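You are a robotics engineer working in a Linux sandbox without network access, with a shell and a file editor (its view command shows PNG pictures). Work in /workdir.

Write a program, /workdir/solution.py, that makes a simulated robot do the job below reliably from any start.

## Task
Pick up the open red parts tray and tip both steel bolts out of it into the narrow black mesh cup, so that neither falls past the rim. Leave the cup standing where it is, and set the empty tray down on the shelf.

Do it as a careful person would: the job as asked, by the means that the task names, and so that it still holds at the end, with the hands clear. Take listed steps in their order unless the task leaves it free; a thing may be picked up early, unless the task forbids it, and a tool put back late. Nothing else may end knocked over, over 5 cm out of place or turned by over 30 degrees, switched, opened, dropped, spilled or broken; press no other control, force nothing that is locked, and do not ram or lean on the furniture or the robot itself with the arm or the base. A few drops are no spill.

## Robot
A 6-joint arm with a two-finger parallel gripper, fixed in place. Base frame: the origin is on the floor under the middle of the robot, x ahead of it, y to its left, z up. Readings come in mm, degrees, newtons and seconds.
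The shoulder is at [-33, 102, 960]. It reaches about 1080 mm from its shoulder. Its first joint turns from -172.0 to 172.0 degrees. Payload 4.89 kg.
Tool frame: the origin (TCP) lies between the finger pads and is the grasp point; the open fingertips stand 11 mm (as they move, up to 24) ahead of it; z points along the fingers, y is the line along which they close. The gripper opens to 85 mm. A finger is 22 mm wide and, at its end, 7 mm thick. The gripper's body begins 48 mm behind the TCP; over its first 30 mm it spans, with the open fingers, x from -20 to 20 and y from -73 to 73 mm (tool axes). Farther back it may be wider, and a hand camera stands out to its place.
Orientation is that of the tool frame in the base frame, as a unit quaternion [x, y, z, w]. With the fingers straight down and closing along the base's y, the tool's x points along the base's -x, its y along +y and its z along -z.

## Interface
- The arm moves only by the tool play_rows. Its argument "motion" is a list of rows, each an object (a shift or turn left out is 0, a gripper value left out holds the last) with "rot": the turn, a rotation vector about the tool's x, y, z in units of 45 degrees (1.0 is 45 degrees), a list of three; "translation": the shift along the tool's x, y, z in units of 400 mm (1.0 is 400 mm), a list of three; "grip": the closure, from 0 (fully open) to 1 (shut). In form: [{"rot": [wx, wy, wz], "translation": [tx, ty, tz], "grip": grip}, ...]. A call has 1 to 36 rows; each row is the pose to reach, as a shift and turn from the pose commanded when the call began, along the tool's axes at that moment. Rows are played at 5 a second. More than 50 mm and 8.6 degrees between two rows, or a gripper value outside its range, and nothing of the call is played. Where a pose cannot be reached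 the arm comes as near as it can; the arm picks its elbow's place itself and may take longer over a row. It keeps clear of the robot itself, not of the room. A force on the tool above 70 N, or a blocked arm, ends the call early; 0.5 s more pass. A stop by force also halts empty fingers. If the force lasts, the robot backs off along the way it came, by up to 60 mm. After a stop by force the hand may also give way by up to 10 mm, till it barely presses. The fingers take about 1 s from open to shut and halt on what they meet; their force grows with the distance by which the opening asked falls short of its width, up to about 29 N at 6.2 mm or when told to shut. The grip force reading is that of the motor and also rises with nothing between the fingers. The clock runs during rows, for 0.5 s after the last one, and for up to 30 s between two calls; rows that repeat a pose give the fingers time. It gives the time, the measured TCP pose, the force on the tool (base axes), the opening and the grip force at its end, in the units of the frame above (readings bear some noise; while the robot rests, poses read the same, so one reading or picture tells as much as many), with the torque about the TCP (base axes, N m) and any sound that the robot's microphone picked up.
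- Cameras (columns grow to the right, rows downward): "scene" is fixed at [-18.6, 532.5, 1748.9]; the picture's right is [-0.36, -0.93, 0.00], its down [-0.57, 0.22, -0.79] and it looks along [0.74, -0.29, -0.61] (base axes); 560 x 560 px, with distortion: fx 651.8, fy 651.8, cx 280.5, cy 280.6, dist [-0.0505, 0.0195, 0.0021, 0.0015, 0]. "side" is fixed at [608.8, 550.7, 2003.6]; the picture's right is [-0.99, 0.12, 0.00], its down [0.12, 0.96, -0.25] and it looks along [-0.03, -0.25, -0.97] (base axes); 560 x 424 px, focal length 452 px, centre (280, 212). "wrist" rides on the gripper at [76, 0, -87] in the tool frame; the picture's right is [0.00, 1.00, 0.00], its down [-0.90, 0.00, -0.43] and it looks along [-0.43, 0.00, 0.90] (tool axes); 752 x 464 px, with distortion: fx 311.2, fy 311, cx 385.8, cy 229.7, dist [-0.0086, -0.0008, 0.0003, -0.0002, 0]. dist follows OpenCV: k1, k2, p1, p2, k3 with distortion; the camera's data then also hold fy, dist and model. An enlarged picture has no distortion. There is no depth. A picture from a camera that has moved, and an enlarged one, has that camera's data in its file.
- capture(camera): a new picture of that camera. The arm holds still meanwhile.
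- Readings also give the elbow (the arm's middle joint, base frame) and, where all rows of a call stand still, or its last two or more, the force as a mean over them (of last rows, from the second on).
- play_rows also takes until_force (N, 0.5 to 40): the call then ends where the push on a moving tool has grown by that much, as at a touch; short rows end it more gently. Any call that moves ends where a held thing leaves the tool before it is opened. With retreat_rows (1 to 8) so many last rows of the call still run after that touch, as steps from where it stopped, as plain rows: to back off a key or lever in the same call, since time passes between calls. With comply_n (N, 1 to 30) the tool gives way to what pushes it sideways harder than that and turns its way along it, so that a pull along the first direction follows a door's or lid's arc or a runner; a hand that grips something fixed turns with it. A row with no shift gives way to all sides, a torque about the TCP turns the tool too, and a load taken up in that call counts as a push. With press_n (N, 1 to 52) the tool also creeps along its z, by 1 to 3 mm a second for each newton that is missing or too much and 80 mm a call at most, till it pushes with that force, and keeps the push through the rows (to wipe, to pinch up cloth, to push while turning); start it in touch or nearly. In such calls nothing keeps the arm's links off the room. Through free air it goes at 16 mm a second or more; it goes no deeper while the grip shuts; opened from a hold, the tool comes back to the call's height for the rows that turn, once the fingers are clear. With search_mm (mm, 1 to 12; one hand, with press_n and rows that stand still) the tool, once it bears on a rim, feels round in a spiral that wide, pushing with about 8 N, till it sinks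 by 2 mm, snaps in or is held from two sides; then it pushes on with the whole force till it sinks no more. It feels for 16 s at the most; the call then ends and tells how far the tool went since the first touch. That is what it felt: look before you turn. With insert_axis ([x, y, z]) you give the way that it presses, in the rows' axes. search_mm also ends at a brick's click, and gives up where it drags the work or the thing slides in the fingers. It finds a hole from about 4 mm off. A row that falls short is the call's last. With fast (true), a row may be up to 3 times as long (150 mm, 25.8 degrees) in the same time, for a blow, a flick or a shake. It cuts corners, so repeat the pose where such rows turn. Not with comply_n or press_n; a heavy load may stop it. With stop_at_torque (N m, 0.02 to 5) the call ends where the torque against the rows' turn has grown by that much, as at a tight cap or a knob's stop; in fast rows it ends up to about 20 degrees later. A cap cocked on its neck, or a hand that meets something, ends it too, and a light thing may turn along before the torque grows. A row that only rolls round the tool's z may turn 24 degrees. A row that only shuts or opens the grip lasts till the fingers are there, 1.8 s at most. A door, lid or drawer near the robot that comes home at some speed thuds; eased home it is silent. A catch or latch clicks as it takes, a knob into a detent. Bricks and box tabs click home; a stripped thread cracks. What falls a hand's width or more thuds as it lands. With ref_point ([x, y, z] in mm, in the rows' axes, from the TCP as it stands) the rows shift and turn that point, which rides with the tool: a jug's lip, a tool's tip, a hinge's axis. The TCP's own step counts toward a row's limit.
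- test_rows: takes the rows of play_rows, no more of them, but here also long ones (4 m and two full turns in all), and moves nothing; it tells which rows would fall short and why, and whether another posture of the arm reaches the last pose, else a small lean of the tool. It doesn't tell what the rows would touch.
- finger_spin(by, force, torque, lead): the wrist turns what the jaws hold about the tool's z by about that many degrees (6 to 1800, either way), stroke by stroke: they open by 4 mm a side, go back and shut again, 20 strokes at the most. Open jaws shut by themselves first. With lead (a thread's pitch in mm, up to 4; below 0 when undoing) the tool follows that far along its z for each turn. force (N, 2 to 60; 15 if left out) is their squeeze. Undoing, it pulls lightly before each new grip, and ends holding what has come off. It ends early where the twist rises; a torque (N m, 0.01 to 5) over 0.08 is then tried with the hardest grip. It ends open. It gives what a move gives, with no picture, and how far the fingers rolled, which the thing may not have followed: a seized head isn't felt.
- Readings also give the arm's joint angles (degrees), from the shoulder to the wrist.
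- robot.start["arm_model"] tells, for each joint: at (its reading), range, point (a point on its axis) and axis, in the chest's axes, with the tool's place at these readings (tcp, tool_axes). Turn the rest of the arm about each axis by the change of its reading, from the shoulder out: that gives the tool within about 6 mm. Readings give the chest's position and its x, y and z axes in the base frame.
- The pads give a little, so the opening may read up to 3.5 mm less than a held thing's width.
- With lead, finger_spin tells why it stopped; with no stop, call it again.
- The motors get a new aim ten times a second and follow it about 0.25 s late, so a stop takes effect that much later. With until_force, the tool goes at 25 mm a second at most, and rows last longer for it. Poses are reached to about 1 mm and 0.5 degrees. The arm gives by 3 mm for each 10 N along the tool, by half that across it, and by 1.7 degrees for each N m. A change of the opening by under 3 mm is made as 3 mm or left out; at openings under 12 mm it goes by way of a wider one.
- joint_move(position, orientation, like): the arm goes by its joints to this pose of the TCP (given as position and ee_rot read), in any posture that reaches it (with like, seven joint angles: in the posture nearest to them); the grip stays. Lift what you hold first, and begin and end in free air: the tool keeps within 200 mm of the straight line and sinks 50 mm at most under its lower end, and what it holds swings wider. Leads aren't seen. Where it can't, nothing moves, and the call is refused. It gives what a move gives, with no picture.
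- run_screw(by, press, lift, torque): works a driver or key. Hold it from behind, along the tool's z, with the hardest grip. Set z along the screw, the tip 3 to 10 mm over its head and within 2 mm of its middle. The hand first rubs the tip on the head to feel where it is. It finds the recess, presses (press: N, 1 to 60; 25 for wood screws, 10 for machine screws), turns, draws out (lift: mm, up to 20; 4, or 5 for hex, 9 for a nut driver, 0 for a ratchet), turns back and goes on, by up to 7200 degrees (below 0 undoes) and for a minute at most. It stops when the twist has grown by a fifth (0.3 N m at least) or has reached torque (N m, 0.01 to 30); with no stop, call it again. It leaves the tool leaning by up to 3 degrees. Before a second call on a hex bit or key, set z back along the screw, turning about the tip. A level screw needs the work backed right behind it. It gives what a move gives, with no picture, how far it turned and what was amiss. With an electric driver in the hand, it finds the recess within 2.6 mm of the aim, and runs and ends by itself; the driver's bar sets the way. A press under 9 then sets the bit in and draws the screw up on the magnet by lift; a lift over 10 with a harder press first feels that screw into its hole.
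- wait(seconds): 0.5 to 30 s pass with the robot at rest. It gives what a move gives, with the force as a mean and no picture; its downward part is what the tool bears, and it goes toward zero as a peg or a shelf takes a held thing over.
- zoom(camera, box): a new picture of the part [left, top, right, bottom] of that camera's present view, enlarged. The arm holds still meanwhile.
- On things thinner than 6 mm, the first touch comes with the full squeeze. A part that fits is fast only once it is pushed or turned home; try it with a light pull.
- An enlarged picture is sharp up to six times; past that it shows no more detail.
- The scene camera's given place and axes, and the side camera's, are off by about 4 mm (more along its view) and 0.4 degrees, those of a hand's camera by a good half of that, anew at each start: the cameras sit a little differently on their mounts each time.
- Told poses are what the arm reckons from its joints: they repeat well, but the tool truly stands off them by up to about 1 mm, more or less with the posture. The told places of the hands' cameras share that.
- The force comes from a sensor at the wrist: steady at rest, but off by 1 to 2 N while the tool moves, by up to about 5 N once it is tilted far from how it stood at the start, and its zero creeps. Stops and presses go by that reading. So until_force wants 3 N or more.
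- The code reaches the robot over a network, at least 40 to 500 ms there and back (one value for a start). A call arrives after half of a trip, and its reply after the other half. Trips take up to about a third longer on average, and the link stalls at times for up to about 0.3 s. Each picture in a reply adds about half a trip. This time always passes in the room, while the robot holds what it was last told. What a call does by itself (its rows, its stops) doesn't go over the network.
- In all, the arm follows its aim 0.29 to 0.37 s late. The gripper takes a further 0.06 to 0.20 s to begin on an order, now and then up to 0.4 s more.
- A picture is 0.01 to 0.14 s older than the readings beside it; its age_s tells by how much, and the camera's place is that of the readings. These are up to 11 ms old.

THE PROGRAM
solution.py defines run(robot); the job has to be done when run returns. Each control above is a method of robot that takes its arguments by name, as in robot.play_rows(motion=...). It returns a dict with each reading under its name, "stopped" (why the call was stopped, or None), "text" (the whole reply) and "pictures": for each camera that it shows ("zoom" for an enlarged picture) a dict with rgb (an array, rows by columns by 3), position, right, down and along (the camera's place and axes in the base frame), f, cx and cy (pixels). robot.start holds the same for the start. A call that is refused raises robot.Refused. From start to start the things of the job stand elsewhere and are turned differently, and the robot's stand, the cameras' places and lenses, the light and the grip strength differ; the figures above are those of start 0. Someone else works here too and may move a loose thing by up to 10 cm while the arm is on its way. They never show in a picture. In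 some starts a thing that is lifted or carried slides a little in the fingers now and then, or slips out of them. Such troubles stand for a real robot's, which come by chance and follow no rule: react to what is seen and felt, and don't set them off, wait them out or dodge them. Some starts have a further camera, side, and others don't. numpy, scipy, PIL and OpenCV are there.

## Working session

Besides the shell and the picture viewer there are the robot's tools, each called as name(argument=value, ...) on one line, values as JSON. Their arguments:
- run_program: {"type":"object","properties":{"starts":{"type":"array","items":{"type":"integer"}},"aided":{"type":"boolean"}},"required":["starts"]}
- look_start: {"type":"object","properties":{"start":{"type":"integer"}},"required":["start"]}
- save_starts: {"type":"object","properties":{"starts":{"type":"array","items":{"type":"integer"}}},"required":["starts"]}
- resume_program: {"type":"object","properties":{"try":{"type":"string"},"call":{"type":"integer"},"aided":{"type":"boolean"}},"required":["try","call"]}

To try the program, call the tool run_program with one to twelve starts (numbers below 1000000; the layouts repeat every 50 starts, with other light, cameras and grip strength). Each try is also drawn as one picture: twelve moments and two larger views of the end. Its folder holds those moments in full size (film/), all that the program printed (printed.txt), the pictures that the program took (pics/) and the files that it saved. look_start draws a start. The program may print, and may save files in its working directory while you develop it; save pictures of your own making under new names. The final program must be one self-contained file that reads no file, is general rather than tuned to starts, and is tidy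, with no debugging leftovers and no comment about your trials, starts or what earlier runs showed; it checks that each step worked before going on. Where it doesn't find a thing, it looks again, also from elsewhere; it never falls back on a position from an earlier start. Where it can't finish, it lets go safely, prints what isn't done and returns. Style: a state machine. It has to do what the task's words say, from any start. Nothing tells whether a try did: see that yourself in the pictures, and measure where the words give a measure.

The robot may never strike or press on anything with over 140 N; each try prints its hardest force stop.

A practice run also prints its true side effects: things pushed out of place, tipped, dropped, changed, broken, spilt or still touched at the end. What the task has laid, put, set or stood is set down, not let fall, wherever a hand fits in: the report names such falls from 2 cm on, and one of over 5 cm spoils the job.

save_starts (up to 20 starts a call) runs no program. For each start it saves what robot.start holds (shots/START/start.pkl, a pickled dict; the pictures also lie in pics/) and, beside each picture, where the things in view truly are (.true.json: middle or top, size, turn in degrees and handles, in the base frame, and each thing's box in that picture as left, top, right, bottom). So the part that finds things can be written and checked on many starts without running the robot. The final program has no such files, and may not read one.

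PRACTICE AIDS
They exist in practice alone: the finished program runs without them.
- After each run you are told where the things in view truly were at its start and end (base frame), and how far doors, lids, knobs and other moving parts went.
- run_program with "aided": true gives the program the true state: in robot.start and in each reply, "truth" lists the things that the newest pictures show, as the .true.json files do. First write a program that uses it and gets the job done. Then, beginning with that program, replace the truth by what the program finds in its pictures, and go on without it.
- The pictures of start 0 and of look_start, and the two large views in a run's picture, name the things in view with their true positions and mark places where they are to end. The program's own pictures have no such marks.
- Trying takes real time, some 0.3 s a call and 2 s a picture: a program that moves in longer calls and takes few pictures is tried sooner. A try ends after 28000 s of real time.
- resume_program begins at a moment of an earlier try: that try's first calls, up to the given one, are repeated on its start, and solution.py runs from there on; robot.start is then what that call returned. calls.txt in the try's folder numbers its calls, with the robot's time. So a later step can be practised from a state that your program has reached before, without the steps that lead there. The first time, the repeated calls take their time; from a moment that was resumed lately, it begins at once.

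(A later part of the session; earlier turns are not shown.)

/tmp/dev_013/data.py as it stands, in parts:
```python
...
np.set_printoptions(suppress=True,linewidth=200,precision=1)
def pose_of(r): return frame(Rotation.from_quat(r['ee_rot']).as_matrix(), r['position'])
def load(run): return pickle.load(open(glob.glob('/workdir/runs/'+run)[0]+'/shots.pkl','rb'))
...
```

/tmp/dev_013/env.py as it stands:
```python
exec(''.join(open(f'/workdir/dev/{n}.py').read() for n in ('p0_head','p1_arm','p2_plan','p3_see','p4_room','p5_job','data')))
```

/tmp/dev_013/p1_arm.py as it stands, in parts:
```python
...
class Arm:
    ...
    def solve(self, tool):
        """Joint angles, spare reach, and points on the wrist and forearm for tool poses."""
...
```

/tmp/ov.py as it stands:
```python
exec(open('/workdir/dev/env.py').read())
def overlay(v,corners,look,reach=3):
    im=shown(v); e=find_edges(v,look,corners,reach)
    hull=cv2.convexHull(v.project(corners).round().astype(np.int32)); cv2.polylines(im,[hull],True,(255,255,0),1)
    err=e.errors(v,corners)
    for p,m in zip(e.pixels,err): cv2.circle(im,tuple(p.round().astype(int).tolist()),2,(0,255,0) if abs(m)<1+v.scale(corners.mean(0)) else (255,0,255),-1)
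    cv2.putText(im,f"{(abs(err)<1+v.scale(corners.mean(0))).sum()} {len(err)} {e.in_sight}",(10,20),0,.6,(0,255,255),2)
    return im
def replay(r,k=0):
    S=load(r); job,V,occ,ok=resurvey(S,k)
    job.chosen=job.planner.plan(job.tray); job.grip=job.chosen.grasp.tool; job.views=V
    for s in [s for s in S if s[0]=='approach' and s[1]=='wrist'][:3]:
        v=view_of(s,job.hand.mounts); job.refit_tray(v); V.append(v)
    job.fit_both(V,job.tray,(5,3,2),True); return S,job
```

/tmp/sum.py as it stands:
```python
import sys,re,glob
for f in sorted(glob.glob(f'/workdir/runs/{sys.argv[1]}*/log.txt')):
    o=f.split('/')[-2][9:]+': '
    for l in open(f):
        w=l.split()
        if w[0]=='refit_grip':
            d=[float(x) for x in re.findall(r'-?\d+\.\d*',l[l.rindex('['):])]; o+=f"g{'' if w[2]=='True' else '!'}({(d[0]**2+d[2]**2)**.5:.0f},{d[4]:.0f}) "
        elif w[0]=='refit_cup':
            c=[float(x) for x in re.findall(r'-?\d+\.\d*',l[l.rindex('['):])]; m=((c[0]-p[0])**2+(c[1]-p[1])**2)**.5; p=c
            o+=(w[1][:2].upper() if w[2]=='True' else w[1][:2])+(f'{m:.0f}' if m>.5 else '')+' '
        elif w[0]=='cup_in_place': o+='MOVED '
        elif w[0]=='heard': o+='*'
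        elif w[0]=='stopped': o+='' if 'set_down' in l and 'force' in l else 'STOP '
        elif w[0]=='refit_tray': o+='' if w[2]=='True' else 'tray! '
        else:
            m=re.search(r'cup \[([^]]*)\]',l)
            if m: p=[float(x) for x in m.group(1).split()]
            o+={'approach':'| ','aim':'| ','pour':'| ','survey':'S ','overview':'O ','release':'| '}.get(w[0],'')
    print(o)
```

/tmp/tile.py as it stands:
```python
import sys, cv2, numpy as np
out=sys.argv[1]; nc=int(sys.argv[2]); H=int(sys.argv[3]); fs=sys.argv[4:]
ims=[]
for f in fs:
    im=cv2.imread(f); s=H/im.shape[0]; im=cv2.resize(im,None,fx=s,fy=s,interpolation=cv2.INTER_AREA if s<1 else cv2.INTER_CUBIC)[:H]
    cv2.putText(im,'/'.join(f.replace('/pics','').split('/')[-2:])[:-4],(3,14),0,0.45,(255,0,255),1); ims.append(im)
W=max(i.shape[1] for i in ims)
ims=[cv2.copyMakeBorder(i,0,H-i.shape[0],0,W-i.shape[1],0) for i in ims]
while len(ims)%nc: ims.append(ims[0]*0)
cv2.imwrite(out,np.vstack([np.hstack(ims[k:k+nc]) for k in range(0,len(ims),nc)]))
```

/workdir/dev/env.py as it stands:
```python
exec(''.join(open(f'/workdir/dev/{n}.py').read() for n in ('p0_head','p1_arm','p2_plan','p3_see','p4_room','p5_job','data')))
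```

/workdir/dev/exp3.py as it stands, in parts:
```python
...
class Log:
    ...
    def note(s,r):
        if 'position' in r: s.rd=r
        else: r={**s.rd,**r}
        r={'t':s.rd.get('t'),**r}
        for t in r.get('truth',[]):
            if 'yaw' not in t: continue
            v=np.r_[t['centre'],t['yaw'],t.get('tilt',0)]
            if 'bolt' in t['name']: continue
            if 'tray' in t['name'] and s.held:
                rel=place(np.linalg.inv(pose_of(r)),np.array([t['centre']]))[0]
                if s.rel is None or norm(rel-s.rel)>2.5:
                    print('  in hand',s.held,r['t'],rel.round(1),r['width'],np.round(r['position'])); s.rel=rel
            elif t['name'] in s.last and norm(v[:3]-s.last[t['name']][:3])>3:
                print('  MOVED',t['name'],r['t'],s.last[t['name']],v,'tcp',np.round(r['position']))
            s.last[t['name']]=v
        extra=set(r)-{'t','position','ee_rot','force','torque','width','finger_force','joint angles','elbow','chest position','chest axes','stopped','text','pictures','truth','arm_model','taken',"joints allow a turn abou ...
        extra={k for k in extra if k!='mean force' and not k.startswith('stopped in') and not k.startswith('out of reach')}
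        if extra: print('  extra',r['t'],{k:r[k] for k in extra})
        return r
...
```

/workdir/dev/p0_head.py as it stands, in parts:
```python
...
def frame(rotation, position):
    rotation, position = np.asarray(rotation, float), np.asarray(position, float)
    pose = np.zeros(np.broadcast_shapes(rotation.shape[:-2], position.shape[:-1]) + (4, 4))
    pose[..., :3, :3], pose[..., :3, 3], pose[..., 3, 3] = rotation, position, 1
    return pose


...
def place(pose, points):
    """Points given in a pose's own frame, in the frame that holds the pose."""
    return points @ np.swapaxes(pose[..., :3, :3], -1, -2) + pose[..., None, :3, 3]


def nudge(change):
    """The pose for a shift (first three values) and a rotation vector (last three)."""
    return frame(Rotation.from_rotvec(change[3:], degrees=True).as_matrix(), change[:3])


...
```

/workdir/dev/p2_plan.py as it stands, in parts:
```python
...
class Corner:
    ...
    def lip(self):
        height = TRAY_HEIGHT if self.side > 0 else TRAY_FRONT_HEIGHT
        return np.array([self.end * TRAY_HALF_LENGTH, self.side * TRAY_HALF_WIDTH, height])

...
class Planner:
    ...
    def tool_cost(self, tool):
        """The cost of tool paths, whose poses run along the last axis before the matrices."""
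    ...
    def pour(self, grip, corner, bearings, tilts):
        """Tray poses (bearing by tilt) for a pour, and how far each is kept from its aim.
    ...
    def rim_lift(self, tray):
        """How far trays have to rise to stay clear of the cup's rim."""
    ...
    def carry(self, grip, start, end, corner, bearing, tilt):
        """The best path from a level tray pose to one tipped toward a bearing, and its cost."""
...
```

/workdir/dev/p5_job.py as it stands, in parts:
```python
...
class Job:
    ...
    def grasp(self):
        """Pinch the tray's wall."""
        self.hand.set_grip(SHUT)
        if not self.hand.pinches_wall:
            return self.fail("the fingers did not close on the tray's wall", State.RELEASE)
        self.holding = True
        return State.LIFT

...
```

run_program(starts=[300,350,400,450,262,312,362,412,261,256,266,264])

```text
start 300: the program ran to its end; ended at 111 s after 54 calls; force stops 0; side effects: none; picture: runs/023_start300/film.png
truly, at the start (base frame, mm): red parts tray middle [664.0, 403.0, 944.0], turned -120.0 degrees; pen pot middle [889.0, 398.0, 967.0], turned -33.0 degrees; medium hex bolt middle [665.0, 402.0, 929.0], turned -123.0 degrees; short hex bolt middle [643.0, 376.0, 929.0], turned 54.0 degrees
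truly, at the end (base frame, mm): red parts tray middle [664.0, 402.0, 944.0], turned -120.0 degrees; pen pot middle [888.0, 396.0, 967.0], turned -33.0 degrees; medium hex bolt middle [879.0, 408.0, 929.0], turned 149.0 degrees; short hex bolt middle [901.0, 399.0, 929.0], turned -35.0 degrees; rivet set box middle [673.0, 607.0, 1018.0], turned -45.0 degrees; short hammer middle [529.0, 518.0, 935.0], turned -45.0 degrees; bit case snap lid middle [565.0, 615.0, 969.0], turned to -0.0 degrees (shut 0.0, open 100.0); red bit case middle [566.0, 617.0, 941.0], turned -45.0 degrees; hand wheel middle [629.0, 219.0, 835.0], turned to 0.0 degrees (shut 0.0, open 360.0); long measuring tape middle [424.0, 644.0, 950.0], turned 35.0 degrees
truly, parts that move: bit case snap lid turns from 0 (shut) to 100 (open) degrees: -0 at the start, -0 to -0 on the way, -0 at the end; hand wheel turns from 0 (shut) to 360 (open) degrees: 0 at the start, 0 to 0 on the way, 0 at the end
plan 4.7 -1 -1 b220 at[56.2  2. ] z[-0.  -0.8 -0.6] cam0.8
Done: the bolts lie in the standing cup and the tray stands empty on the shelf.

start 350: the program ran to its end; ended at 118 s after 54 calls; force stops 0; side effects: none; picture: runs/023_start350/film.png
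truly, at the start (base frame, mm): red parts tray middle [664.0, 402.0, 944.0], turned -120.0 degrees; pen pot middle [889.0, 398.0, 967.0], turned -33.0 degrees; medium hex bolt middle [665.0, 402.0, 929.0], turned -123.0 degrees; short hex bolt middle [643.0, 376.0, 929.0], turned 54.0 degrees
truly, at the end (base frame, mm): red parts tray middle [664.0, 403.0, 944.0], turned -120.0 degrees; pen pot middle [887.0, 398.0, 967.0], turned -32.0 degrees; medium hex bolt middle [872.0, 384.0, 947.0], turned -159.0 degrees; short hex bolt middle [881.0, 404.0, 929.0], turned 75.0 degrees; rivet set box middle [673.0, 607.0, 1018.0], turned -45.0 degrees; short hammer middle [529.0, 517.0, 935.0], turned -45.0 degrees; bit case snap lid middle [565.0, 615.0, 969.0], turned to -0.0 degrees (shut 0.0, open 100.0); red bit case middle [567.0, 616.0, 941.0], turned -45.0 degrees; hand wheel middle [629.0, 219.0, 835.0], turned to 0.0 degrees (shut 0.0, open 360.0); long measuring tape middle [424.0, 644.0, 950.0], turned 35.0 degrees
truly, parts that move: bit case snap lid turns from 0 (shut) to 100 (open) degrees: -0 at the start, -0 to -0 on the way, -0 at the end; hand wheel turns from 0 (shut) to 360 (open) degrees: 0 at the start, 0 to 0 on the way, 0 at the end
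plan 5.4 -1 -1 b220 at[56.2  2. ] z[-0.  -0.8 -0.6] cam0.8
Done: the bolts lie in the standing cup and the tray stands empty on the shelf.

start 400: the program ran to its end; ended at 206 s after 88 calls; force stops 0; side effects: none; picture: runs/023_start400/film.png
truly, at the start (base frame, mm): red parts tray middle [664.0, 403.0, 944.0], turned -120.0 degrees; pen pot middle [889.0, 398.0, 967.0], turned -33.0 degrees; medium hex bolt middle [665.0, 402.0, 929.0], turned -123.0 degrees; short hex bolt middle [643.0, 376.0, 929.0], turned 54.0 degrees
truly, at the end (base frame, mm): red parts tray middle [663.0, 402.0, 944.0], turned -120.0 degrees; pen pot middle [889.0, 396.0, 967.0], turned -33.0 degrees; medium hex bolt middle [908.0, 392.0, 930.0], turned -22.0 degrees; short hex bolt middle [895.0, 401.0, 945.0], turned -152.0 degrees; rivet set box middle [673.0, 607.0, 1018.0], turned -45.0 degrees; short hammer middle [529.0, 518.0, 935.0], turned -45.0 degrees; bit case snap lid middle [565.0, 615.0, 969.0], turned to -0.0 degrees (shut 0.0, open 100.0); red bit case middle [566.0, 617.0, 941.0], turned -45.0 degrees; hand wheel middle [629.0, 219.0, 835.0], turned to 0.0 degrees (shut 0.0, open 360.0); long measuring tape middle [424.0, 644.0, 950.0], turned 35.0 degrees
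truly, parts that move: hand wheel turns from 0 (shut) to 360 (open) degrees: 0 at the start, 0 to 0 on the way, 0 at the end; bit case snap lid turns from 0 (shut) to 100 (open) degrees: -0 at the start, -0 to -0 on the way, -0 at the end
plan 5.9 -1 -1 b220 at[56.2  2. ] z[-0.  -0.8 -0.6] cam0.8
the pour is no longer safe; next: retrace
plan 5.2 -1 -1 b220 at[56.2  2. ] z[-0.  -0.8 -0.6] cam0.8
Done: the bolts lie in the standing cup and the tray stands empty on the shelf.

start 450: the program ran to its end; ended at 114 s after 54 calls; force stops 0; side effects: none; picture: runs/023_start450/film.png
truly, at the start (base frame, mm): red parts tray middle [664.0, 403.0, 944.0], turned -120.0 degrees; pen pot middle [889.0, 398.0, 967.0], turned -33.0 degrees; medium hex bolt middle [665.0, 402.0, 929.0], turned -123.0 degrees; short hex bolt middle [643.0, 376.0, 929.0], turned 54.0 degrees
truly, at the end (base frame, mm): red parts tray middle [663.0, 402.0, 944.0], turned -120.0 degrees; pen pot middle [890.0, 397.0, 967.0], turned -32.0 degrees; medium hex bolt middle [896.0, 400.0, 929.0], turned 13.0 degrees; short hex bolt middle [877.0, 395.0, 929.0], turned 4.0 degrees; rivet set box middle [673.0, 607.0, 1018.0], turned -45.0 degrees; short hammer middle [529.0, 518.0, 935.0], turned -45.0 degrees; bit case snap lid middle [565.0, 615.0, 969.0], turned to -0.0 degrees (shut 0.0, open 100.0); red bit case middle [566.0, 617.0, 941.0], turned -45.0 degrees; hand wheel middle [629.0, 219.0, 835.0], turned to 0.0 degrees (shut 0.0, open 360.0); long measuring tape middle [424.0, 644.0, 950.0], turned 35.0 degrees
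truly, parts that move: bit case snap lid turns from 0 (shut) to 100 (open) degrees: -0 at the start, -0 to -0 on the way, -0 at the end; hand wheel turns from 0 (shut) to 360 (open) degrees: 0 at the start, 0 to 0 on the way, 0 at the end
plan 5.6 -1 -1 b220 at[56.2  2. ] z[-0.  -0.8 -0.6] cam0.8
Done: the bolts lie in the standing cup and the tray stands empty on the shelf.

start 262: the program ran to its end; ended at 180 s after 86 calls; force stops 0; side effects: none; picture: runs/023_start262/film.png
truly, at the start (base frame, mm): red parts tray middle [738.0, 447.0, 944.0], turned 151.0 degrees; pen pot middle [879.0, 478.0, 967.0], turned -161.0 degrees; medium hex bolt middle [737.0, 446.0, 929.0], turned 148.0 degrees; short hex bolt middle [712.0, 468.0, 929.0], turned -36.0 degrees
truly, at the end (base frame, mm): red parts tray middle [739.0, 447.0, 944.0], turned 151.0 degrees; pen pot middle [880.0, 473.0, 967.0], turned -159.0 degrees; medium hex bolt middle [890.0, 486.0, 929.0], turned -110.0 degrees; short hex bolt middle [892.0, 470.0, 936.0], turned 132.0 degrees; rivet set box middle [672.0, 678.0, 1018.0], turned -45.0 degrees; hand wheel middle [629.0, 290.0, 835.0], turned to 0.0 degrees (shut 0.0, open 360.0); short hammer middle [529.0, 588.0, 935.0], turned -45.0 degrees; bit case snap lid middle [565.0, 686.0, 969.0], turned to -0.0 degrees (shut 0.0, open 100.0); red bit case middle [566.0, 687.0, 941.0], turned -45.0 degrees
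truly, parts that move: bit case snap lid turns from 0 (shut) to 100 (open) degrees: -0 at the start, -0 to -0 on the way, -0 at the end; hand wheel turns from 0 (shut) to 360 (open) degrees: 0 at the start, 0 to 0 on the way, 0 at the end
plan 5.1 1 -1 b230 at[-56.2   2. ] z[-0.  -0.8 -0.6] cam0.8
the cup has been moved; next: retrace
a bolt is still in the tray; next: plan
plan 5.2 -1 -1 b220 at[56.2  2. ] z[-0.  -0.8 -0.6] cam0.8
Done: the bolts lie in the standing cup and the tray stands empty on the shelf.

start 312: the program ran to its end; ended at 127 s after 51 calls; force stops 0; side effects: none; picture: runs/023_start312/film.png
truly, at the start (base frame, mm): red parts tray middle [738.0, 447.0, 944.0], turned 151.0 degrees; pen pot middle [880.0, 478.0, 967.0], turned -161.0 degrees; medium hex bolt middle [737.0, 446.0, 929.0], turned 148.0 degrees; short hex bolt middle [712.0, 468.0, 929.0], turned -36.0 degrees
truly, at the end (base frame, mm): red parts tray middle [738.0, 448.0, 944.0], turned 150.0 degrees; pen pot middle [879.0, 472.0, 967.0], turned -160.0 degrees; medium hex bolt middle [895.0, 477.0, 929.0], turned -153.0 degrees; short hex bolt middle [873.0, 482.0, 929.0], turned -167.0 degrees; rivet set box middle [673.0, 678.0, 1018.0], turned -45.0 degrees; hand wheel middle [629.0, 290.0, 835.0], turned to 0.0 degrees (shut 0.0, open 360.0); short hammer middle [529.0, 588.0, 935.0], turned -45.0 degrees; bit case snap lid middle [565.0, 686.0, 969.0], turned to -0.0 degrees (shut 0.0, open 100.0); red bit case middle [567.0, 687.0, 941.0], turned -45.0 degrees
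truly, parts that move: bit case snap lid turns from 0 (shut) to 100 (open) degrees: -0 at the start, -0 to -0 on the way, -0 at the end; hand wheel turns from 0 (shut) to 360 (open) degrees: 0 at the start, 0 to 0 on the way, 0 at the end
plan 5.2 1 -1 b230 at[-56.2   2. ] z[-0.  -0.8 -0.6] cam0.8
Done: the bolts lie in the standing cup and the tray stands empty on the shelf.

start 362: the program ran to its end; ended at 154 s after 80 calls; force stops 0; side effects: none; picture: runs/023_start362/film.png
truly, at the start (base frame, mm): red parts tray middle [738.0, 447.0, 944.0], turned 151.0 degrees; pen pot middle [879.0, 478.0, 967.0], turned -161.0 degrees; medium hex bolt middle [737.0, 446.0, 929.0], turned 148.0 degrees; short hex bolt middle [712.0, 468.0, 929.0], turned -36.0 degrees
truly, at the end (base frame, mm): red parts tray middle [739.0, 448.0, 944.0], turned 150.0 degrees; pen pot middle [874.0, 474.0, 967.0], turned -162.0 degrees; medium hex bolt middle [884.0, 482.0, 930.0], turned -146.0 degrees; short hex bolt middle [887.0, 467.0, 937.0], turned 121.0 degrees; rivet set box middle [672.0, 678.0, 1018.0], turned -45.0 degrees; hand wheel middle [629.0, 290.0, 835.0], turned to 0.0 degrees (shut 0.0, open 360.0); short hammer middle [529.0, 588.0, 935.0], turned -45.0 degrees; bit case snap lid middle [565.0, 686.0, 969.0], turned to -0.0 degrees (shut 0.0, open 100.0); red bit case middle [566.0, 687.0, 941.0], turned -45.0 degrees
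truly, parts that move: bit case snap lid turns from 0 (shut) to 100 (open) degrees: -0 at the start, -0 to -0 on the way, -0 at the end; hand wheel turns from 0 (shut) to 360 (open) degrees: 0 at the start, 0 to 0 on the way, 0 at the end
plan 5.2 1 -1 b230 at[-56.2   2. ] z[-0.  -0.8 -0.6] cam0.8
the pour is no longer safe; next: retrace
a bolt is still in the tray; next: plan
plan 5.0 1 -1 b230 at[-56.2   2. ] z[-0.  -0.8 -0.6] cam0.8
Done: the bolts lie in the standing cup and the tray stands empty on the shelf.

start 412: the program ran to its end; ended at 121 s after 53 calls; force stops 0; side effects: none; picture: runs/023_start412/film.png
truly, at the start (base frame, mm): red parts tray middle [738.0, 447.0, 944.0], turned 151.0 degrees; pen pot middle [879.0, 478.0, 967.0], turned -161.0 degrees; medium hex bolt middle [737.0, 446.0, 929.0], turned 148.0 degrees; short hex bolt middle [712.0, 468.0, 929.0], turned -36.0 degrees
truly, at the end (base frame, mm): red parts tray middle [738.0, 448.0, 944.0], turned 150.0 degrees; pen pot middle [876.0, 476.0, 967.0], turned -162.0 degrees; medium hex bolt middle [887.0, 483.0, 929.0], turned -131.0 degrees; short hex bolt middle [875.0, 467.0, 938.0], turned -92.0 degrees; rivet set box middle [672.0, 678.0, 1018.0], turned -45.0 degrees; hand wheel middle [629.0, 290.0, 835.0], turned to 0.0 degrees (shut 0.0, open 360.0); short hammer middle [529.0, 588.0, 935.0], turned -45.0 degrees; bit case snap lid middle [565.0, 686.0, 969.0], turned to -0.0 degrees (shut 0.0, open 100.0); red bit case middle [566.0, 687.0, 941.0], turned -45.0 degrees
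truly, parts that move: hand wheel turns from 0 (shut) to 360 (open) degrees: 0 at the start, 0 to 0 on the way, 0 at the end; bit case snap lid turns from 0 (shut) to 100 (open) degrees: -0 at the start, -0 to -0 on the way, -0 at the end
plan 4.5 -1 -1 b220 at[56.2  2. ] z[-0.  -0.8 -0.6] cam0.8
Done: the bolts lie in the standing cup and the tray stands empty on the shelf.

start 261: the program ran to its end; ended at 97 s after 52 calls; force stops 0; side effects: none; picture: runs/023_start261/film.png
truly, at the start (base frame, mm): red parts tray middle [695.0, 404.0, 944.0], turned -99.0 degrees; pen pot middle [905.0, 289.0, 967.0], turned 152.0 degrees; medium hex bolt middle [696.0, 404.0, 929.0], turned -102.0 degrees; short hex bolt middle [685.0, 372.0, 929.0], turned 75.0 degrees
truly, at the end (base frame, mm): red parts tray middle [694.0, 405.0, 944.0], turned -99.0 degrees; pen pot middle [901.0, 288.0, 967.0], turned 152.0 degrees; medium hex bolt middle [915.0, 283.0, 929.0], turned -22.0 degrees; short hex bolt middle [889.0, 296.0, 929.0], turned -29.0 degrees; rivet set box middle [602.0, 607.0, 1018.0], turned -45.0 degrees; bit case snap lid middle [494.0, 615.0, 969.0], turned to -0.0 degrees (shut 0.0, open 100.0); short hammer middle [458.0, 518.0, 935.0], turned -45.0 degrees; hand wheel middle [559.0, 219.0, 835.0], turned to 0.0 degrees (shut 0.0, open 360.0); red bit case middle [496.0, 617.0, 941.0], turned -45.0 degrees
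truly, parts that move: bit case snap lid turns from 0 (shut) to 100 (open) degrees: -0 at the start, -0 to -0 on the way, -0 at the end; hand wheel turns from 0 (shut) to 360 (open) degrees: 0 at the start, 0 to 0 on the way, 0 at the end
plan 0.6 -1 -1 b140 at[ 0.  41.1] z[-0.8  0.  -0.6] cam0.8
Done: the bolts lie in the standing cup and the tray stands empty on the shelf.

start 256: the program ran to its end; ended at 110 s after 56 calls; force stops 0; side effects: pot was pushed out of place; picture: runs/023_start256/film.png
truly, at the start (base frame, mm): red parts tray middle [660.0, 413.0, 944.0], turned 178.0 degrees; pen pot middle [969.0, 295.0, 967.0], turned -85.0 degrees; medium hex bolt middle [659.0, 411.0, 929.0], turned 175.0 degrees; short hex bolt middle [627.0, 419.0, 929.0], turned -8.0 degrees
truly, at the end (base frame, mm): red parts tray middle [659.0, 412.0, 944.0], turned 178.0 degrees; pen pot middle [924.0, 256.0, 967.0], turned -87.0 degrees; medium hex bolt middle [938.0, 266.0, 929.0], turned 12.0 degrees; short hex bolt middle [917.0, 269.0, 934.0], turned 154.0 degrees; rivet set box middle [673.0, 607.0, 1018.0], turned -45.0 degrees; short hammer middle [529.0, 518.0, 935.0], turned -45.0 degrees; bit case snap lid middle [565.0, 615.0, 969.0], turned to -0.0 degrees (shut 0.0, open 100.0); red bit case middle [566.0, 617.0, 941.0], turned -45.0 degrees; hand wheel middle [629.0, 219.0, 835.0], turned to 0.0 degrees (shut 0.0, open 360.0); long measuring tape middle [424.0, 644.0, 950.0], turned 35.0 degrees
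truly, parts that move: bit case snap lid turns from 0 (shut) to 100 (open) degrees: -0 at the start, -0 to -0 on the way, -0 at the end; hand wheel turns from 0 (shut) to 360 (open) degrees: 0 at the start, 0 to 0 on the way, 0 at the end
plan 1.8 -1 -1 b220 at[56.2  2. ] z[-0.  -0.8 -0.6] cam0.8
the pour is no longer safe; next: retrace
Done: the bolts lie in the standing cup and the tray stands empty on the shelf.

start 266: the program ran to its end; ended at 130 s after 56 calls; force stops 0; side effects: none; picture: runs/023_start266/film.png
truly, at the start (base frame, mm): red parts tray middle [840.0, 481.0, 944.0], turned 42.0 degrees; pen pot middle [889.0, 326.0, 967.0], turned -127.0 degrees; medium hex bolt middle [839.0, 482.0, 929.0], turned 39.0 degrees; short hex bolt middle [868.0, 500.0, 929.0], turned -144.0 degrees
truly, at the end (base frame, mm): red parts tray middle [841.0, 481.0, 944.0], turned 42.0 degrees; pen pot middle [890.0, 324.0, 967.0], turned -124.0 degrees; medium hex bolt middle [904.0, 316.0, 929.0], turned -46.0 degrees; short hex bolt middle [899.0, 318.0, 938.0], turned 34.0 degrees; rivet set box middle [672.0, 678.0, 1018.0], turned -45.0 degrees; hand wheel middle [629.0, 290.0, 835.0], turned to 0.0 degrees (shut 0.0, open 360.0); bit case snap lid middle [565.0, 686.0, 969.0], turned to -0.0 degrees (shut 0.0, open 100.0); short hammer middle [529.0, 588.0, 935.0], turned -45.0 degrees; red bit case middle [566.0, 687.0, 941.0], turned -45.0 degrees
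truly, parts that move: bit case snap lid turns from 0 (shut) to 100 (open) degrees: -0 at the start, -0 to -0 on the way, -0 at the end; hand wheel turns from 0 (shut) to 360 (open) degrees: 0 at the start, 0 to 0 on the way, 0 at the end
plan 10.1 1 -1 b190 at[ 0.  41.1] z[ 0.8  0.  -0.6] cam-0.8
Done: the bolts lie in the standing cup and the tray stands empty on the shelf.

start 264: the program ran to its end; ended at 209 s after 82 calls; force stops 0; side effects: none; picture: runs/023_start264/film.png
truly, at the start (base frame, mm): red parts tray middle [652.0, 407.0, 944.0], turned 105.0 degrees; pen pot middle [831.0, 239.0, 967.0], turned 117.0 degrees; medium hex bolt middle [651.0, 407.0, 929.0], turned 102.0 degrees; short hex bolt middle [649.0, 440.0, 929.0], turned -82.0 degrees
truly, at the end (base frame, mm): red parts tray middle [653.0, 408.0, 944.0], turned 104.0 degrees; pen pot middle [831.0, 239.0, 967.0], turned 116.0 degrees; medium hex bolt middle [822.0, 235.0, 929.0], turned 44.0 degrees; short hex bolt middle [836.0, 255.0, 929.0], turned 63.0 degrees; hand wheel middle [558.0, 290.0, 835.0], turned to 0.0 degrees (shut 0.0, open 360.0); rivet set box middle [602.0, 678.0, 1018.0], turned -45.0 degrees; short hammer middle [458.0, 588.0, 935.0], turned -45.0 degrees; bit case snap lid middle [494.0, 686.0, 969.0], turned to -0.0 degrees (shut 0.0, open 100.0); red bit case middle [496.0, 687.0, 941.0], turned -45.0 degrees
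truly, parts that move: bit case snap lid turns from 0 (shut) to 100 (open) degrees: -0 at the start, -0 to -0 on the way, -0 at the end; hand wheel turns from 0 (shut) to 360 (open) degrees: 0 at the start, 0 to 0 on the way, 0 at the end
plan 1.1 -1 -1 b260 at[56.2  2. ] z[-0.  -0.8 -0.6] cam0.8
the pour is no longer safe; next: retrace
a bolt is still in the tray; next: plan
plan 1.1 -1 -1 b260 at[56.2  2. ] z[-0.  -0.8 -0.6] cam0.8
Done: the bolts lie in the standing cup and the tray stands empty on the shelf.
```

```bash
cd /workdir && python3 /tmp/sum.py 023; cut -c1-200 runs/023_start256/log.txt | tail -32; ls runs/023_start256/pics | grep png | tr '\n' ' '; cat runs/023_start256/calls.txt | sed -n 22,48p | tr '\n' ';'
```

```text
256: O S wr SC | g(1,0) wr SC g(4,-7) wr SC | g(4,-7) WR g(4,-7) WR g(5,-7) WR5 *g(5,-7) WR | g(4,-7) wr sc si MOVED | WR 
261: O S wr SC | g(1,0) wr SC g(1,0) WR | g(1,-0) WR g(1,-0) WR g(1,0) WR *g(1,-0) WR | g(1,1) WR | WR3 
262: O S WR | g(1,-0) WR g(1,0) wr SC | g(1,0) WR g(1,-0) wr sc si MOVED | g(1,-0) WR | WR WR | g(1,0) WR g(1,-0) wr SC | g(2,-0) WR g(1,-0) WR g(1,-0) WR g(1,0) WR3 | g(1,0) WR | WR 
264: O S WR | g(0,0) WR g(1,-4) WR | g(4,-9) WR | g!(16,-14) WR | WR WR | g(1,1) WR g(4,-3) WR | g(4,-3) WR g(5,-3) WR g(5,-3) WR3 *g(4,-3) WR | g(9,-8) WR3 | WR 
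266: O S wr sc SI | g(1,-1) wr SC g(12,3) WR | g(12,3) WR g(12,3) WR4 g(12,3) WR *g(12,3) WR *| g(14,4) wr sc SI4 | WR 
300: O S wr SC | g(3,-0) wr SC g(4,-0) wr SC | g(4,-1) WR g(4,-1) WR g(4,-0) WR g(4,0) WR | g(3,-0) wr SC | WR 
312: O S WR | g(1,0) WR g(3,-3) wr SC | g(2,-3) WR g(2,-4) WR *g(2,-4) WR5 g(2,-3) WR | g(3,-7) WR | WR 
350: O S wr SC | g(2,0) wr SC g(4,-4) wr SC | g(4,-4) WR g(4,-4) WR g(4,-4) WR g(4,-4) WR | g(4,-7) wr SC | WR 
362: O S WR | g(3,0) WR g(9,-8) wr SC | g(9,-8) WR | g!(23,-12) WR | WR WR | g(0,0) WR g(1,-0) wr SC | g(1,-1) WR g(1,-1) WR *g(2,-1) WR6 g(2,-1) WR | g(2,-0) WR3 | WR 
400: O S wr SC | g(2,1) wr SC g(8,-12) wr SC | g(11,-17) wr SC | S wr SC | g(4,-0) wr SC g(3,0) wr SC | g(2,-0) WR g(2,-0) WR g(2,-0) WR g(2,-0) WR | g(4,-5) wr SC3 | WR 
412: O S WR | g(2,-0) WR g(2,0) wr SC | g(2,-0) WR g(2,-0) WR g(3,-0) WR *g(3,0) WR | g(2,-0) WR | WR4 
450: O S wr SC | g(3,0) wr SC g(3,0) wr SC | g(3,-0) WR g(3,-0) WR g(3,-0) WR *g(4,-0) WR3 | g(3,-0) wr SC4 | WR 
grasp t=49.3 w=3.2 ff=38.3 cup [970.2 295.1 916.5] tray [660.3 413.  916.5] 178.4
   refit_grip wrist True [[82, 82]] [-0.8 -0.  -1.2 -0.1  0.3 -0.1]
   refit_cup wrist False [[0, 0]] [970.2 295.1 916.5]
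   refit_cup scene True [[113, 119]] [970.2 295.1 916.5]
lift t=51.2 w=3.2 ff=38.0 cup [970.2 295.1 916.5] tray [660.3 413.  916.5] 178.4
carry t=65.3 w=3.2 ff=38.0 cup [970.2 295.1 916.5] tray [660.3 413.  916.5] 178.4
   refit_grip wrist True [[84, 84]] [ 3.2  0.7 -2.9 -0.5 -7.  -0.3]
   refit_cup wrist False [[0, 0]] [970.2 295.1 916.5]
   refit_cup scene True [[94, 119]] [970.2 295.1 916.5]
aim t=65.3 w=3.2 ff=38.0 cup [970.2 295.1 916.5] tray [660.3 413.  916.5] 178.4
   refit_grip wrist True [[84, 84]] [ 3.2  0.8 -3.  -0.7 -7.4 -0. ]
   refit_cup wrist True [[73, 75]] [970.2 295.1 916.5]
   refit_grip wrist True [[86, 87]] [ 3.1  0.8 -3.  -0.6 -7.4  0.1]
   refit_cup wrist True [[59, 61]] [970.2 295.1 916.5]
   refit_grip wrist True [[88, 90]] [ 3.5  0.6 -3.8 -0.5 -7.2  0.2]
   refit_cup wrist True [[47, 49]] [973.6 298.6 916.6]
heard thud in pour 78.2
   refit_grip wrist True [[87, 88]] [ 3.3  0.5 -3.3 -0.3 -7.4  0.2]
   refit_cup wrist True [[41, 43]] [973.6 298.6 916.6]
pour t=83.1 w=3.2 ff=38.6 cup [973.6 298.6 916.6] tray [660.3 413.  916.5] 178.4
retrace t=92.4 w=3.2 ff=38.3 cup [973.6 298.6 916.6] tray [660.3 413.  916.5] 178.4
   refit_grip wrist True [[93, 94]] [ 2.7 -0.  -3.1 -0.3 -6.7  0.1]
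   refit_cup wrist False [[0, 0]] [973.6 298.6 916.6]
   refit_cup scene False [[19, 119]] [973.6 298.6 916.6]
   refit_cup side False [[12, 105]] [973.6 298.6 916.6]
   cup_in_place wrist False ('scene', 0.91)
stopped in set_down 99.1 stopped in row 12: the force on the tool changed by as much as was ask
set_down t=99.1 w=3.2 ff=38.3 cup [924.  256.  916.6] tray [660.3 413.  916.5] 178.4
release t=103.0 w=22.0 ff=0.0 cup [924.  256.  916.6] tray [660.3 413.  916.5] 178.4
   refit_cup wrist True [[102, 102]] [924.  256.  916.6]
   refit_tray wrist True [[141, 141]]
inspect t=110.1 w=22.0 ff=0.1 cup [924.  256.  916.6] tray [660.  413.5 916.3] 178.1
000_scene.png 000_side.png 000_wrist.png 001_scene.png 003_wrist.png 006_wrist.png 008_wrist.png 011_wrist.png 014_wrist.png 016_wrist.png 019_wrist.png 022_wrist.png 023_scene.png 025_wrist.png 028_wrist.png 031_wrist.png 032_scene.png 037_wrist.png 038_scene.png 040_wrist.png 043_wrist.png 045_wrist.png 048_wrist.png 054_wrist.png 055_scene.png 056_side.png 064_wrist.png 065_zoom.png 067_wrist.png 068_zoom.png 22 46.4 s capture;23 49.3 s play_rows;24 51.2 s play_rows;25 51.3 s capture;26 51.6 s capture;27 54.4 s play_rows;28 62.4 s play_rows;29 65.3 s play_rows;30 65.4 s capture;31 65.6 s capture;32 69.9 s play_rows;33 70.0 s capture;34 72.8 s play_rows;35 72.8 s capture;36 75.4 s play_rows;37 75.5 s capture;38 78.2 s play_rows;39 78.3 s capture;40 80.1 s wait;41 83.1 s play_rows;42 91.0 s play_rows;43 92.4 s play_rows;44 92.5 s capture;45 92.7 s capture;46 93.0 s capture;47 96.1 s play_rows;48 99.1 s play_rows;
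```

View /workdir/runs/023_start256/film.png

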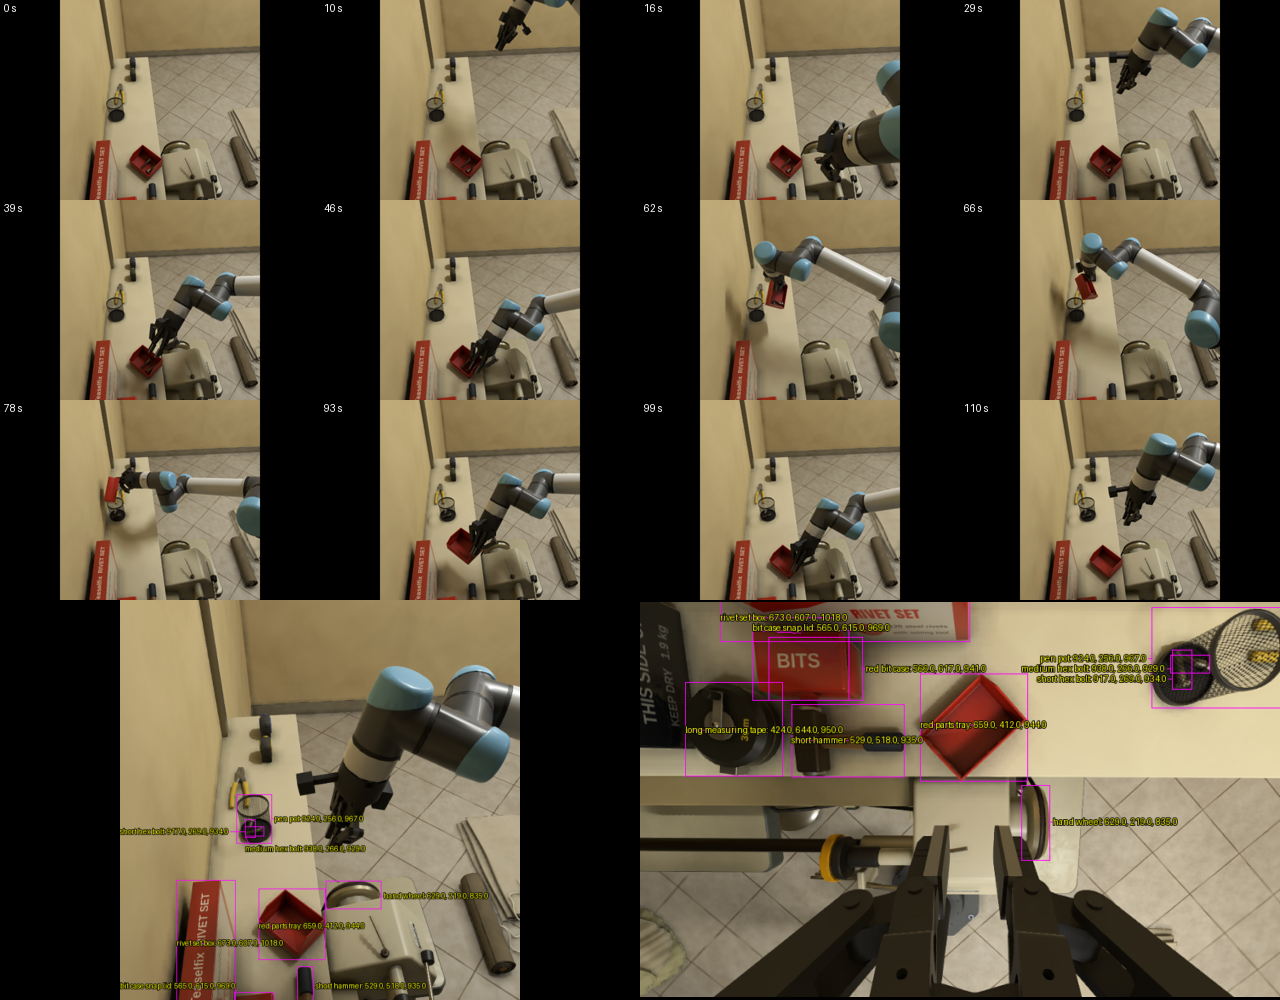

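```bash
cd /workdir && cat dev/data.py; cat > /tmp/r1.py <<'EOF'
exec(open('/tmp/ov.py').read())
np.set_printoptions(suppress=True,precision=1,linewidth=200)
S,job=replay('023_start256')
c=job.chosen; print(c.cost,c.corner,c.bearing)
job.grip=c.grasp.tool@nudge(np.array([3.3,0.5,-3.3,-0.3,-7.4,0.2])); job.cup=np.array([973.6,298.6,916.6]); P=job.planner
tilts=np.array([122,113,105,98,92,85,80,73,68,61,55.])
tr,push=P.pour(job.grip,c.corner,[c.bearing],tilts); tr=tr[0]
print('push',push[0]); j,reach,_=P.arm.solve(tr@job.grip); print('reach',reach); print(j)
print('lip z',place(tr,c.corner.lip[None])[:,0,2]-job.cup[2]-98)
leaning=tr@job.grip; asp=frame((tr@c.grasp.tool)[:,:3,:3],leaning[:,:3,3]); print(P.tool_cost(np.array([leaning,asp])), P.tool_cost(np.array([leaning[2:],asp[2:]])))
print('rim lift as planned',P.rim_lift(asp@np.linalg.inv(job.grip)))
way=c.carry[::-1]; leaning=way@job.grip; asp=frame((way@c.grasp.tool)[:,:3,:3],leaning[:,:3,3]); print('carry',P.tool_cost(np.array([leaning[:-5],asp[:-5]])))
print(P.rim_lift(way)[:6],P.rim_lift(asp@np.linalg.inv(job.grip))[:6]); print(P.arm.solve(leaning)[1][:6])
for s in S:
    if s[0] in('aim','pour','set_down') and s[1]=='wrist': print(s[0],s[2]['position'],s[2]['joint angles'],s[2]['force'])
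EOF
python3 /tmp/r1.py; python3 /tmp/tile.py /tmp/t.png 2 330 runs/023_start256/pics/0{40,43,45,48}_wrist.png; ls runs/023_start256/film
```

```text
import pickle,glob,time,sys,types
np.set_printoptions(suppress=True,linewidth=200,precision=1)
def pose_of(r): return frame(Rotation.from_quat(r['ee_rot']).as_matrix(), r['position'])
def load(run): return pickle.load(open(glob.glob('/workdir/runs/'+run)[0]+'/shots.pkl','rb'))
def view_of(shot,mounts):
    tag,cam,r=shot; v=View('wrist' if cam=='zoom' else cam,r['pictures'][cam],mounts); T=pose_of(r)
    for part in gripper_parts(r['width']) if cam in('wrist','zoom') else (): v.hide(place(T,part),5)
    return v
def fake(S):
    job=Job(types.SimpleNamespace(start=S[0][2])); return job
def resurvey(S,k=0):
    job=fake(S); V=[view_of(s,job.hand.mounts) for s in S if s[0]=='survey'][6*k:6*k+6]
    ok=job.locate(V,918+np.arange(-32,33,8)); job.room=find_shelf(V[::-1],np.array([job.tray[:3,3],job.cup]))
    occ=find_clutter(V,job.room,[place(job.tray,TRAY),CUP+job.cup]); job.room.fill(occ); return job,V,occ,ok
def heightmap(job,occ,text):
    room=job.room; H=np.where(occ.any(-1),occ.shape[2]-occ[...,::-1].argmax(-1),0)*6
    im=cv2.applyColorMap(np.uint8(np.clip(H.T[::-1]/260*255,0,255)),cv2.COLORMAP_TURBO); im=cv2.resize(im,None,fx=3,fy=3,interpolation=0)
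    for c in (place(job.tray,TRAY),CUP+job.cup):
        u=((c@room.axes.T-room.corner)/6*3)[:,:2]; u[:,1]=im.shape[0]-u[:,1]; cv2.polylines(im,[cv2.convexHull(u.astype(np.int32))],True,(255,255,255))
    cv2.putText(im,text,(560,180),0,.5,(255,255,255)); return cv2.resize(im,(699,192))
def shown(v):
    im=np.uint8(np.clip(v.rgb[...,::-1]-4,0,255)).copy(); im[...,0]=np.where(v.clear>0,im[...,0],im[...,0]//2+60); return im
def grid(ims,nc,out='/tmp/t.png'):
    ims=list(ims)
    while len(ims)%nc: ims.append(ims[0]*0)
    cv2.imwrite(out,np.vstack([np.hstack(ims[k:k+nc]) for k in range(0,len(ims),nc)]))
1.8246460566538767 Corner(end=-1, side=-1) 220.0
push [  0.    0.    0.    0.    1.5   9.1  19.5  34.8  45.1  78.2 111.9]
reach [143.3 137.5 123.9 106.   88.3  68.5  60.4  41.8  25.2  15.1  12.5]
[[  2.   53.6  69.  209.5  77.6 -33.5]
 [  2.8  50.2  67.5 196.4  79.1 -39. ]
 [  3.8  48.4  64.  183.9  81.3 -43.4]
 [  4.9  48.1  59.1 172.5  83.8 -46.8]
 [  5.7  48.6  53.8 162.6  86.1 -49.5]
 [  6.6  49.6  47.3 151.2  88.9 -52.3]
 [  7.   50.5  44.4 145.   91.  -54.2]
 [  7.7  52.4  36.9 133.6  94.  -56.5]
 [  8.2  55.1  28.6 123.8  96.3 -57.9]
 [  8.1  56.1  22.1 112.7  99.2 -60.2]
 [  7.9  55.8  20.1 105.6 101.8 -62.2]]
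lip z [-5.2 -2.8 -0.5  1.6  3.2  4.7 -6.2 -2.6  4.7 17.8 23.5]
[273.2 492.4] [  0.6 492.4]
rim lift as planned [  3.4   3.    2.9   3.    3.7  -1.3   2.2  -2.9   2.2  -1.9 -43.9]
carry [0.3 0.5]
[-82.4  -inf  -inf  -inf  -inf  -inf] [-74.2  -inf  -inf  -inf  -inf  -inf]
[32.7 47.4 52.3 56.2 58.3 58. ]
aim [961.3, 196.4, 1138.7] [8.9, 56.0, 0.0, 18.7, 100.7, 109.0, -60.5] [-1.7, 0.2, -1.4]
pour [1004.1, 244.5, 1126.2] [8.2, 55.7, 0.0, 27.1, 122.0, 96.5, -58.2] [-1.9, -0.2, 0.1]
pour [1006.1, 247.2, 1124.2] [7.0, 50.6, 0.0, 43.3, 143.8, 90.8, -54.7] [-3.2, -0.3, -1.2]
pour [998.5, 244.1, 1124.3] [5.5, 48.1, 0.0, 54.6, 162.8, 85.6, -49.6] [-3.8, -0.7, 0.0]
pour [984.8, 232.4, 1111.6] [3.8, 48.2, 0.0, 64.1, 183.4, 81.5, -43.5] [-4.2, -0.9, 1.8]
set_down [604.4, 412.6, 1084.0] [11.8, 15.1, 0.0, 94.1, 121.4, 49.1, 108.5] [-0.6, -2.2, 1.1]
00_0s.png
01_10s.png
02_16s.png
03_29s.png
04_39s.png
05_46s.png
06_62s.png
07_66s.png
08_78s.png
09_93s.png
10_99s.png
11_110s.png
```

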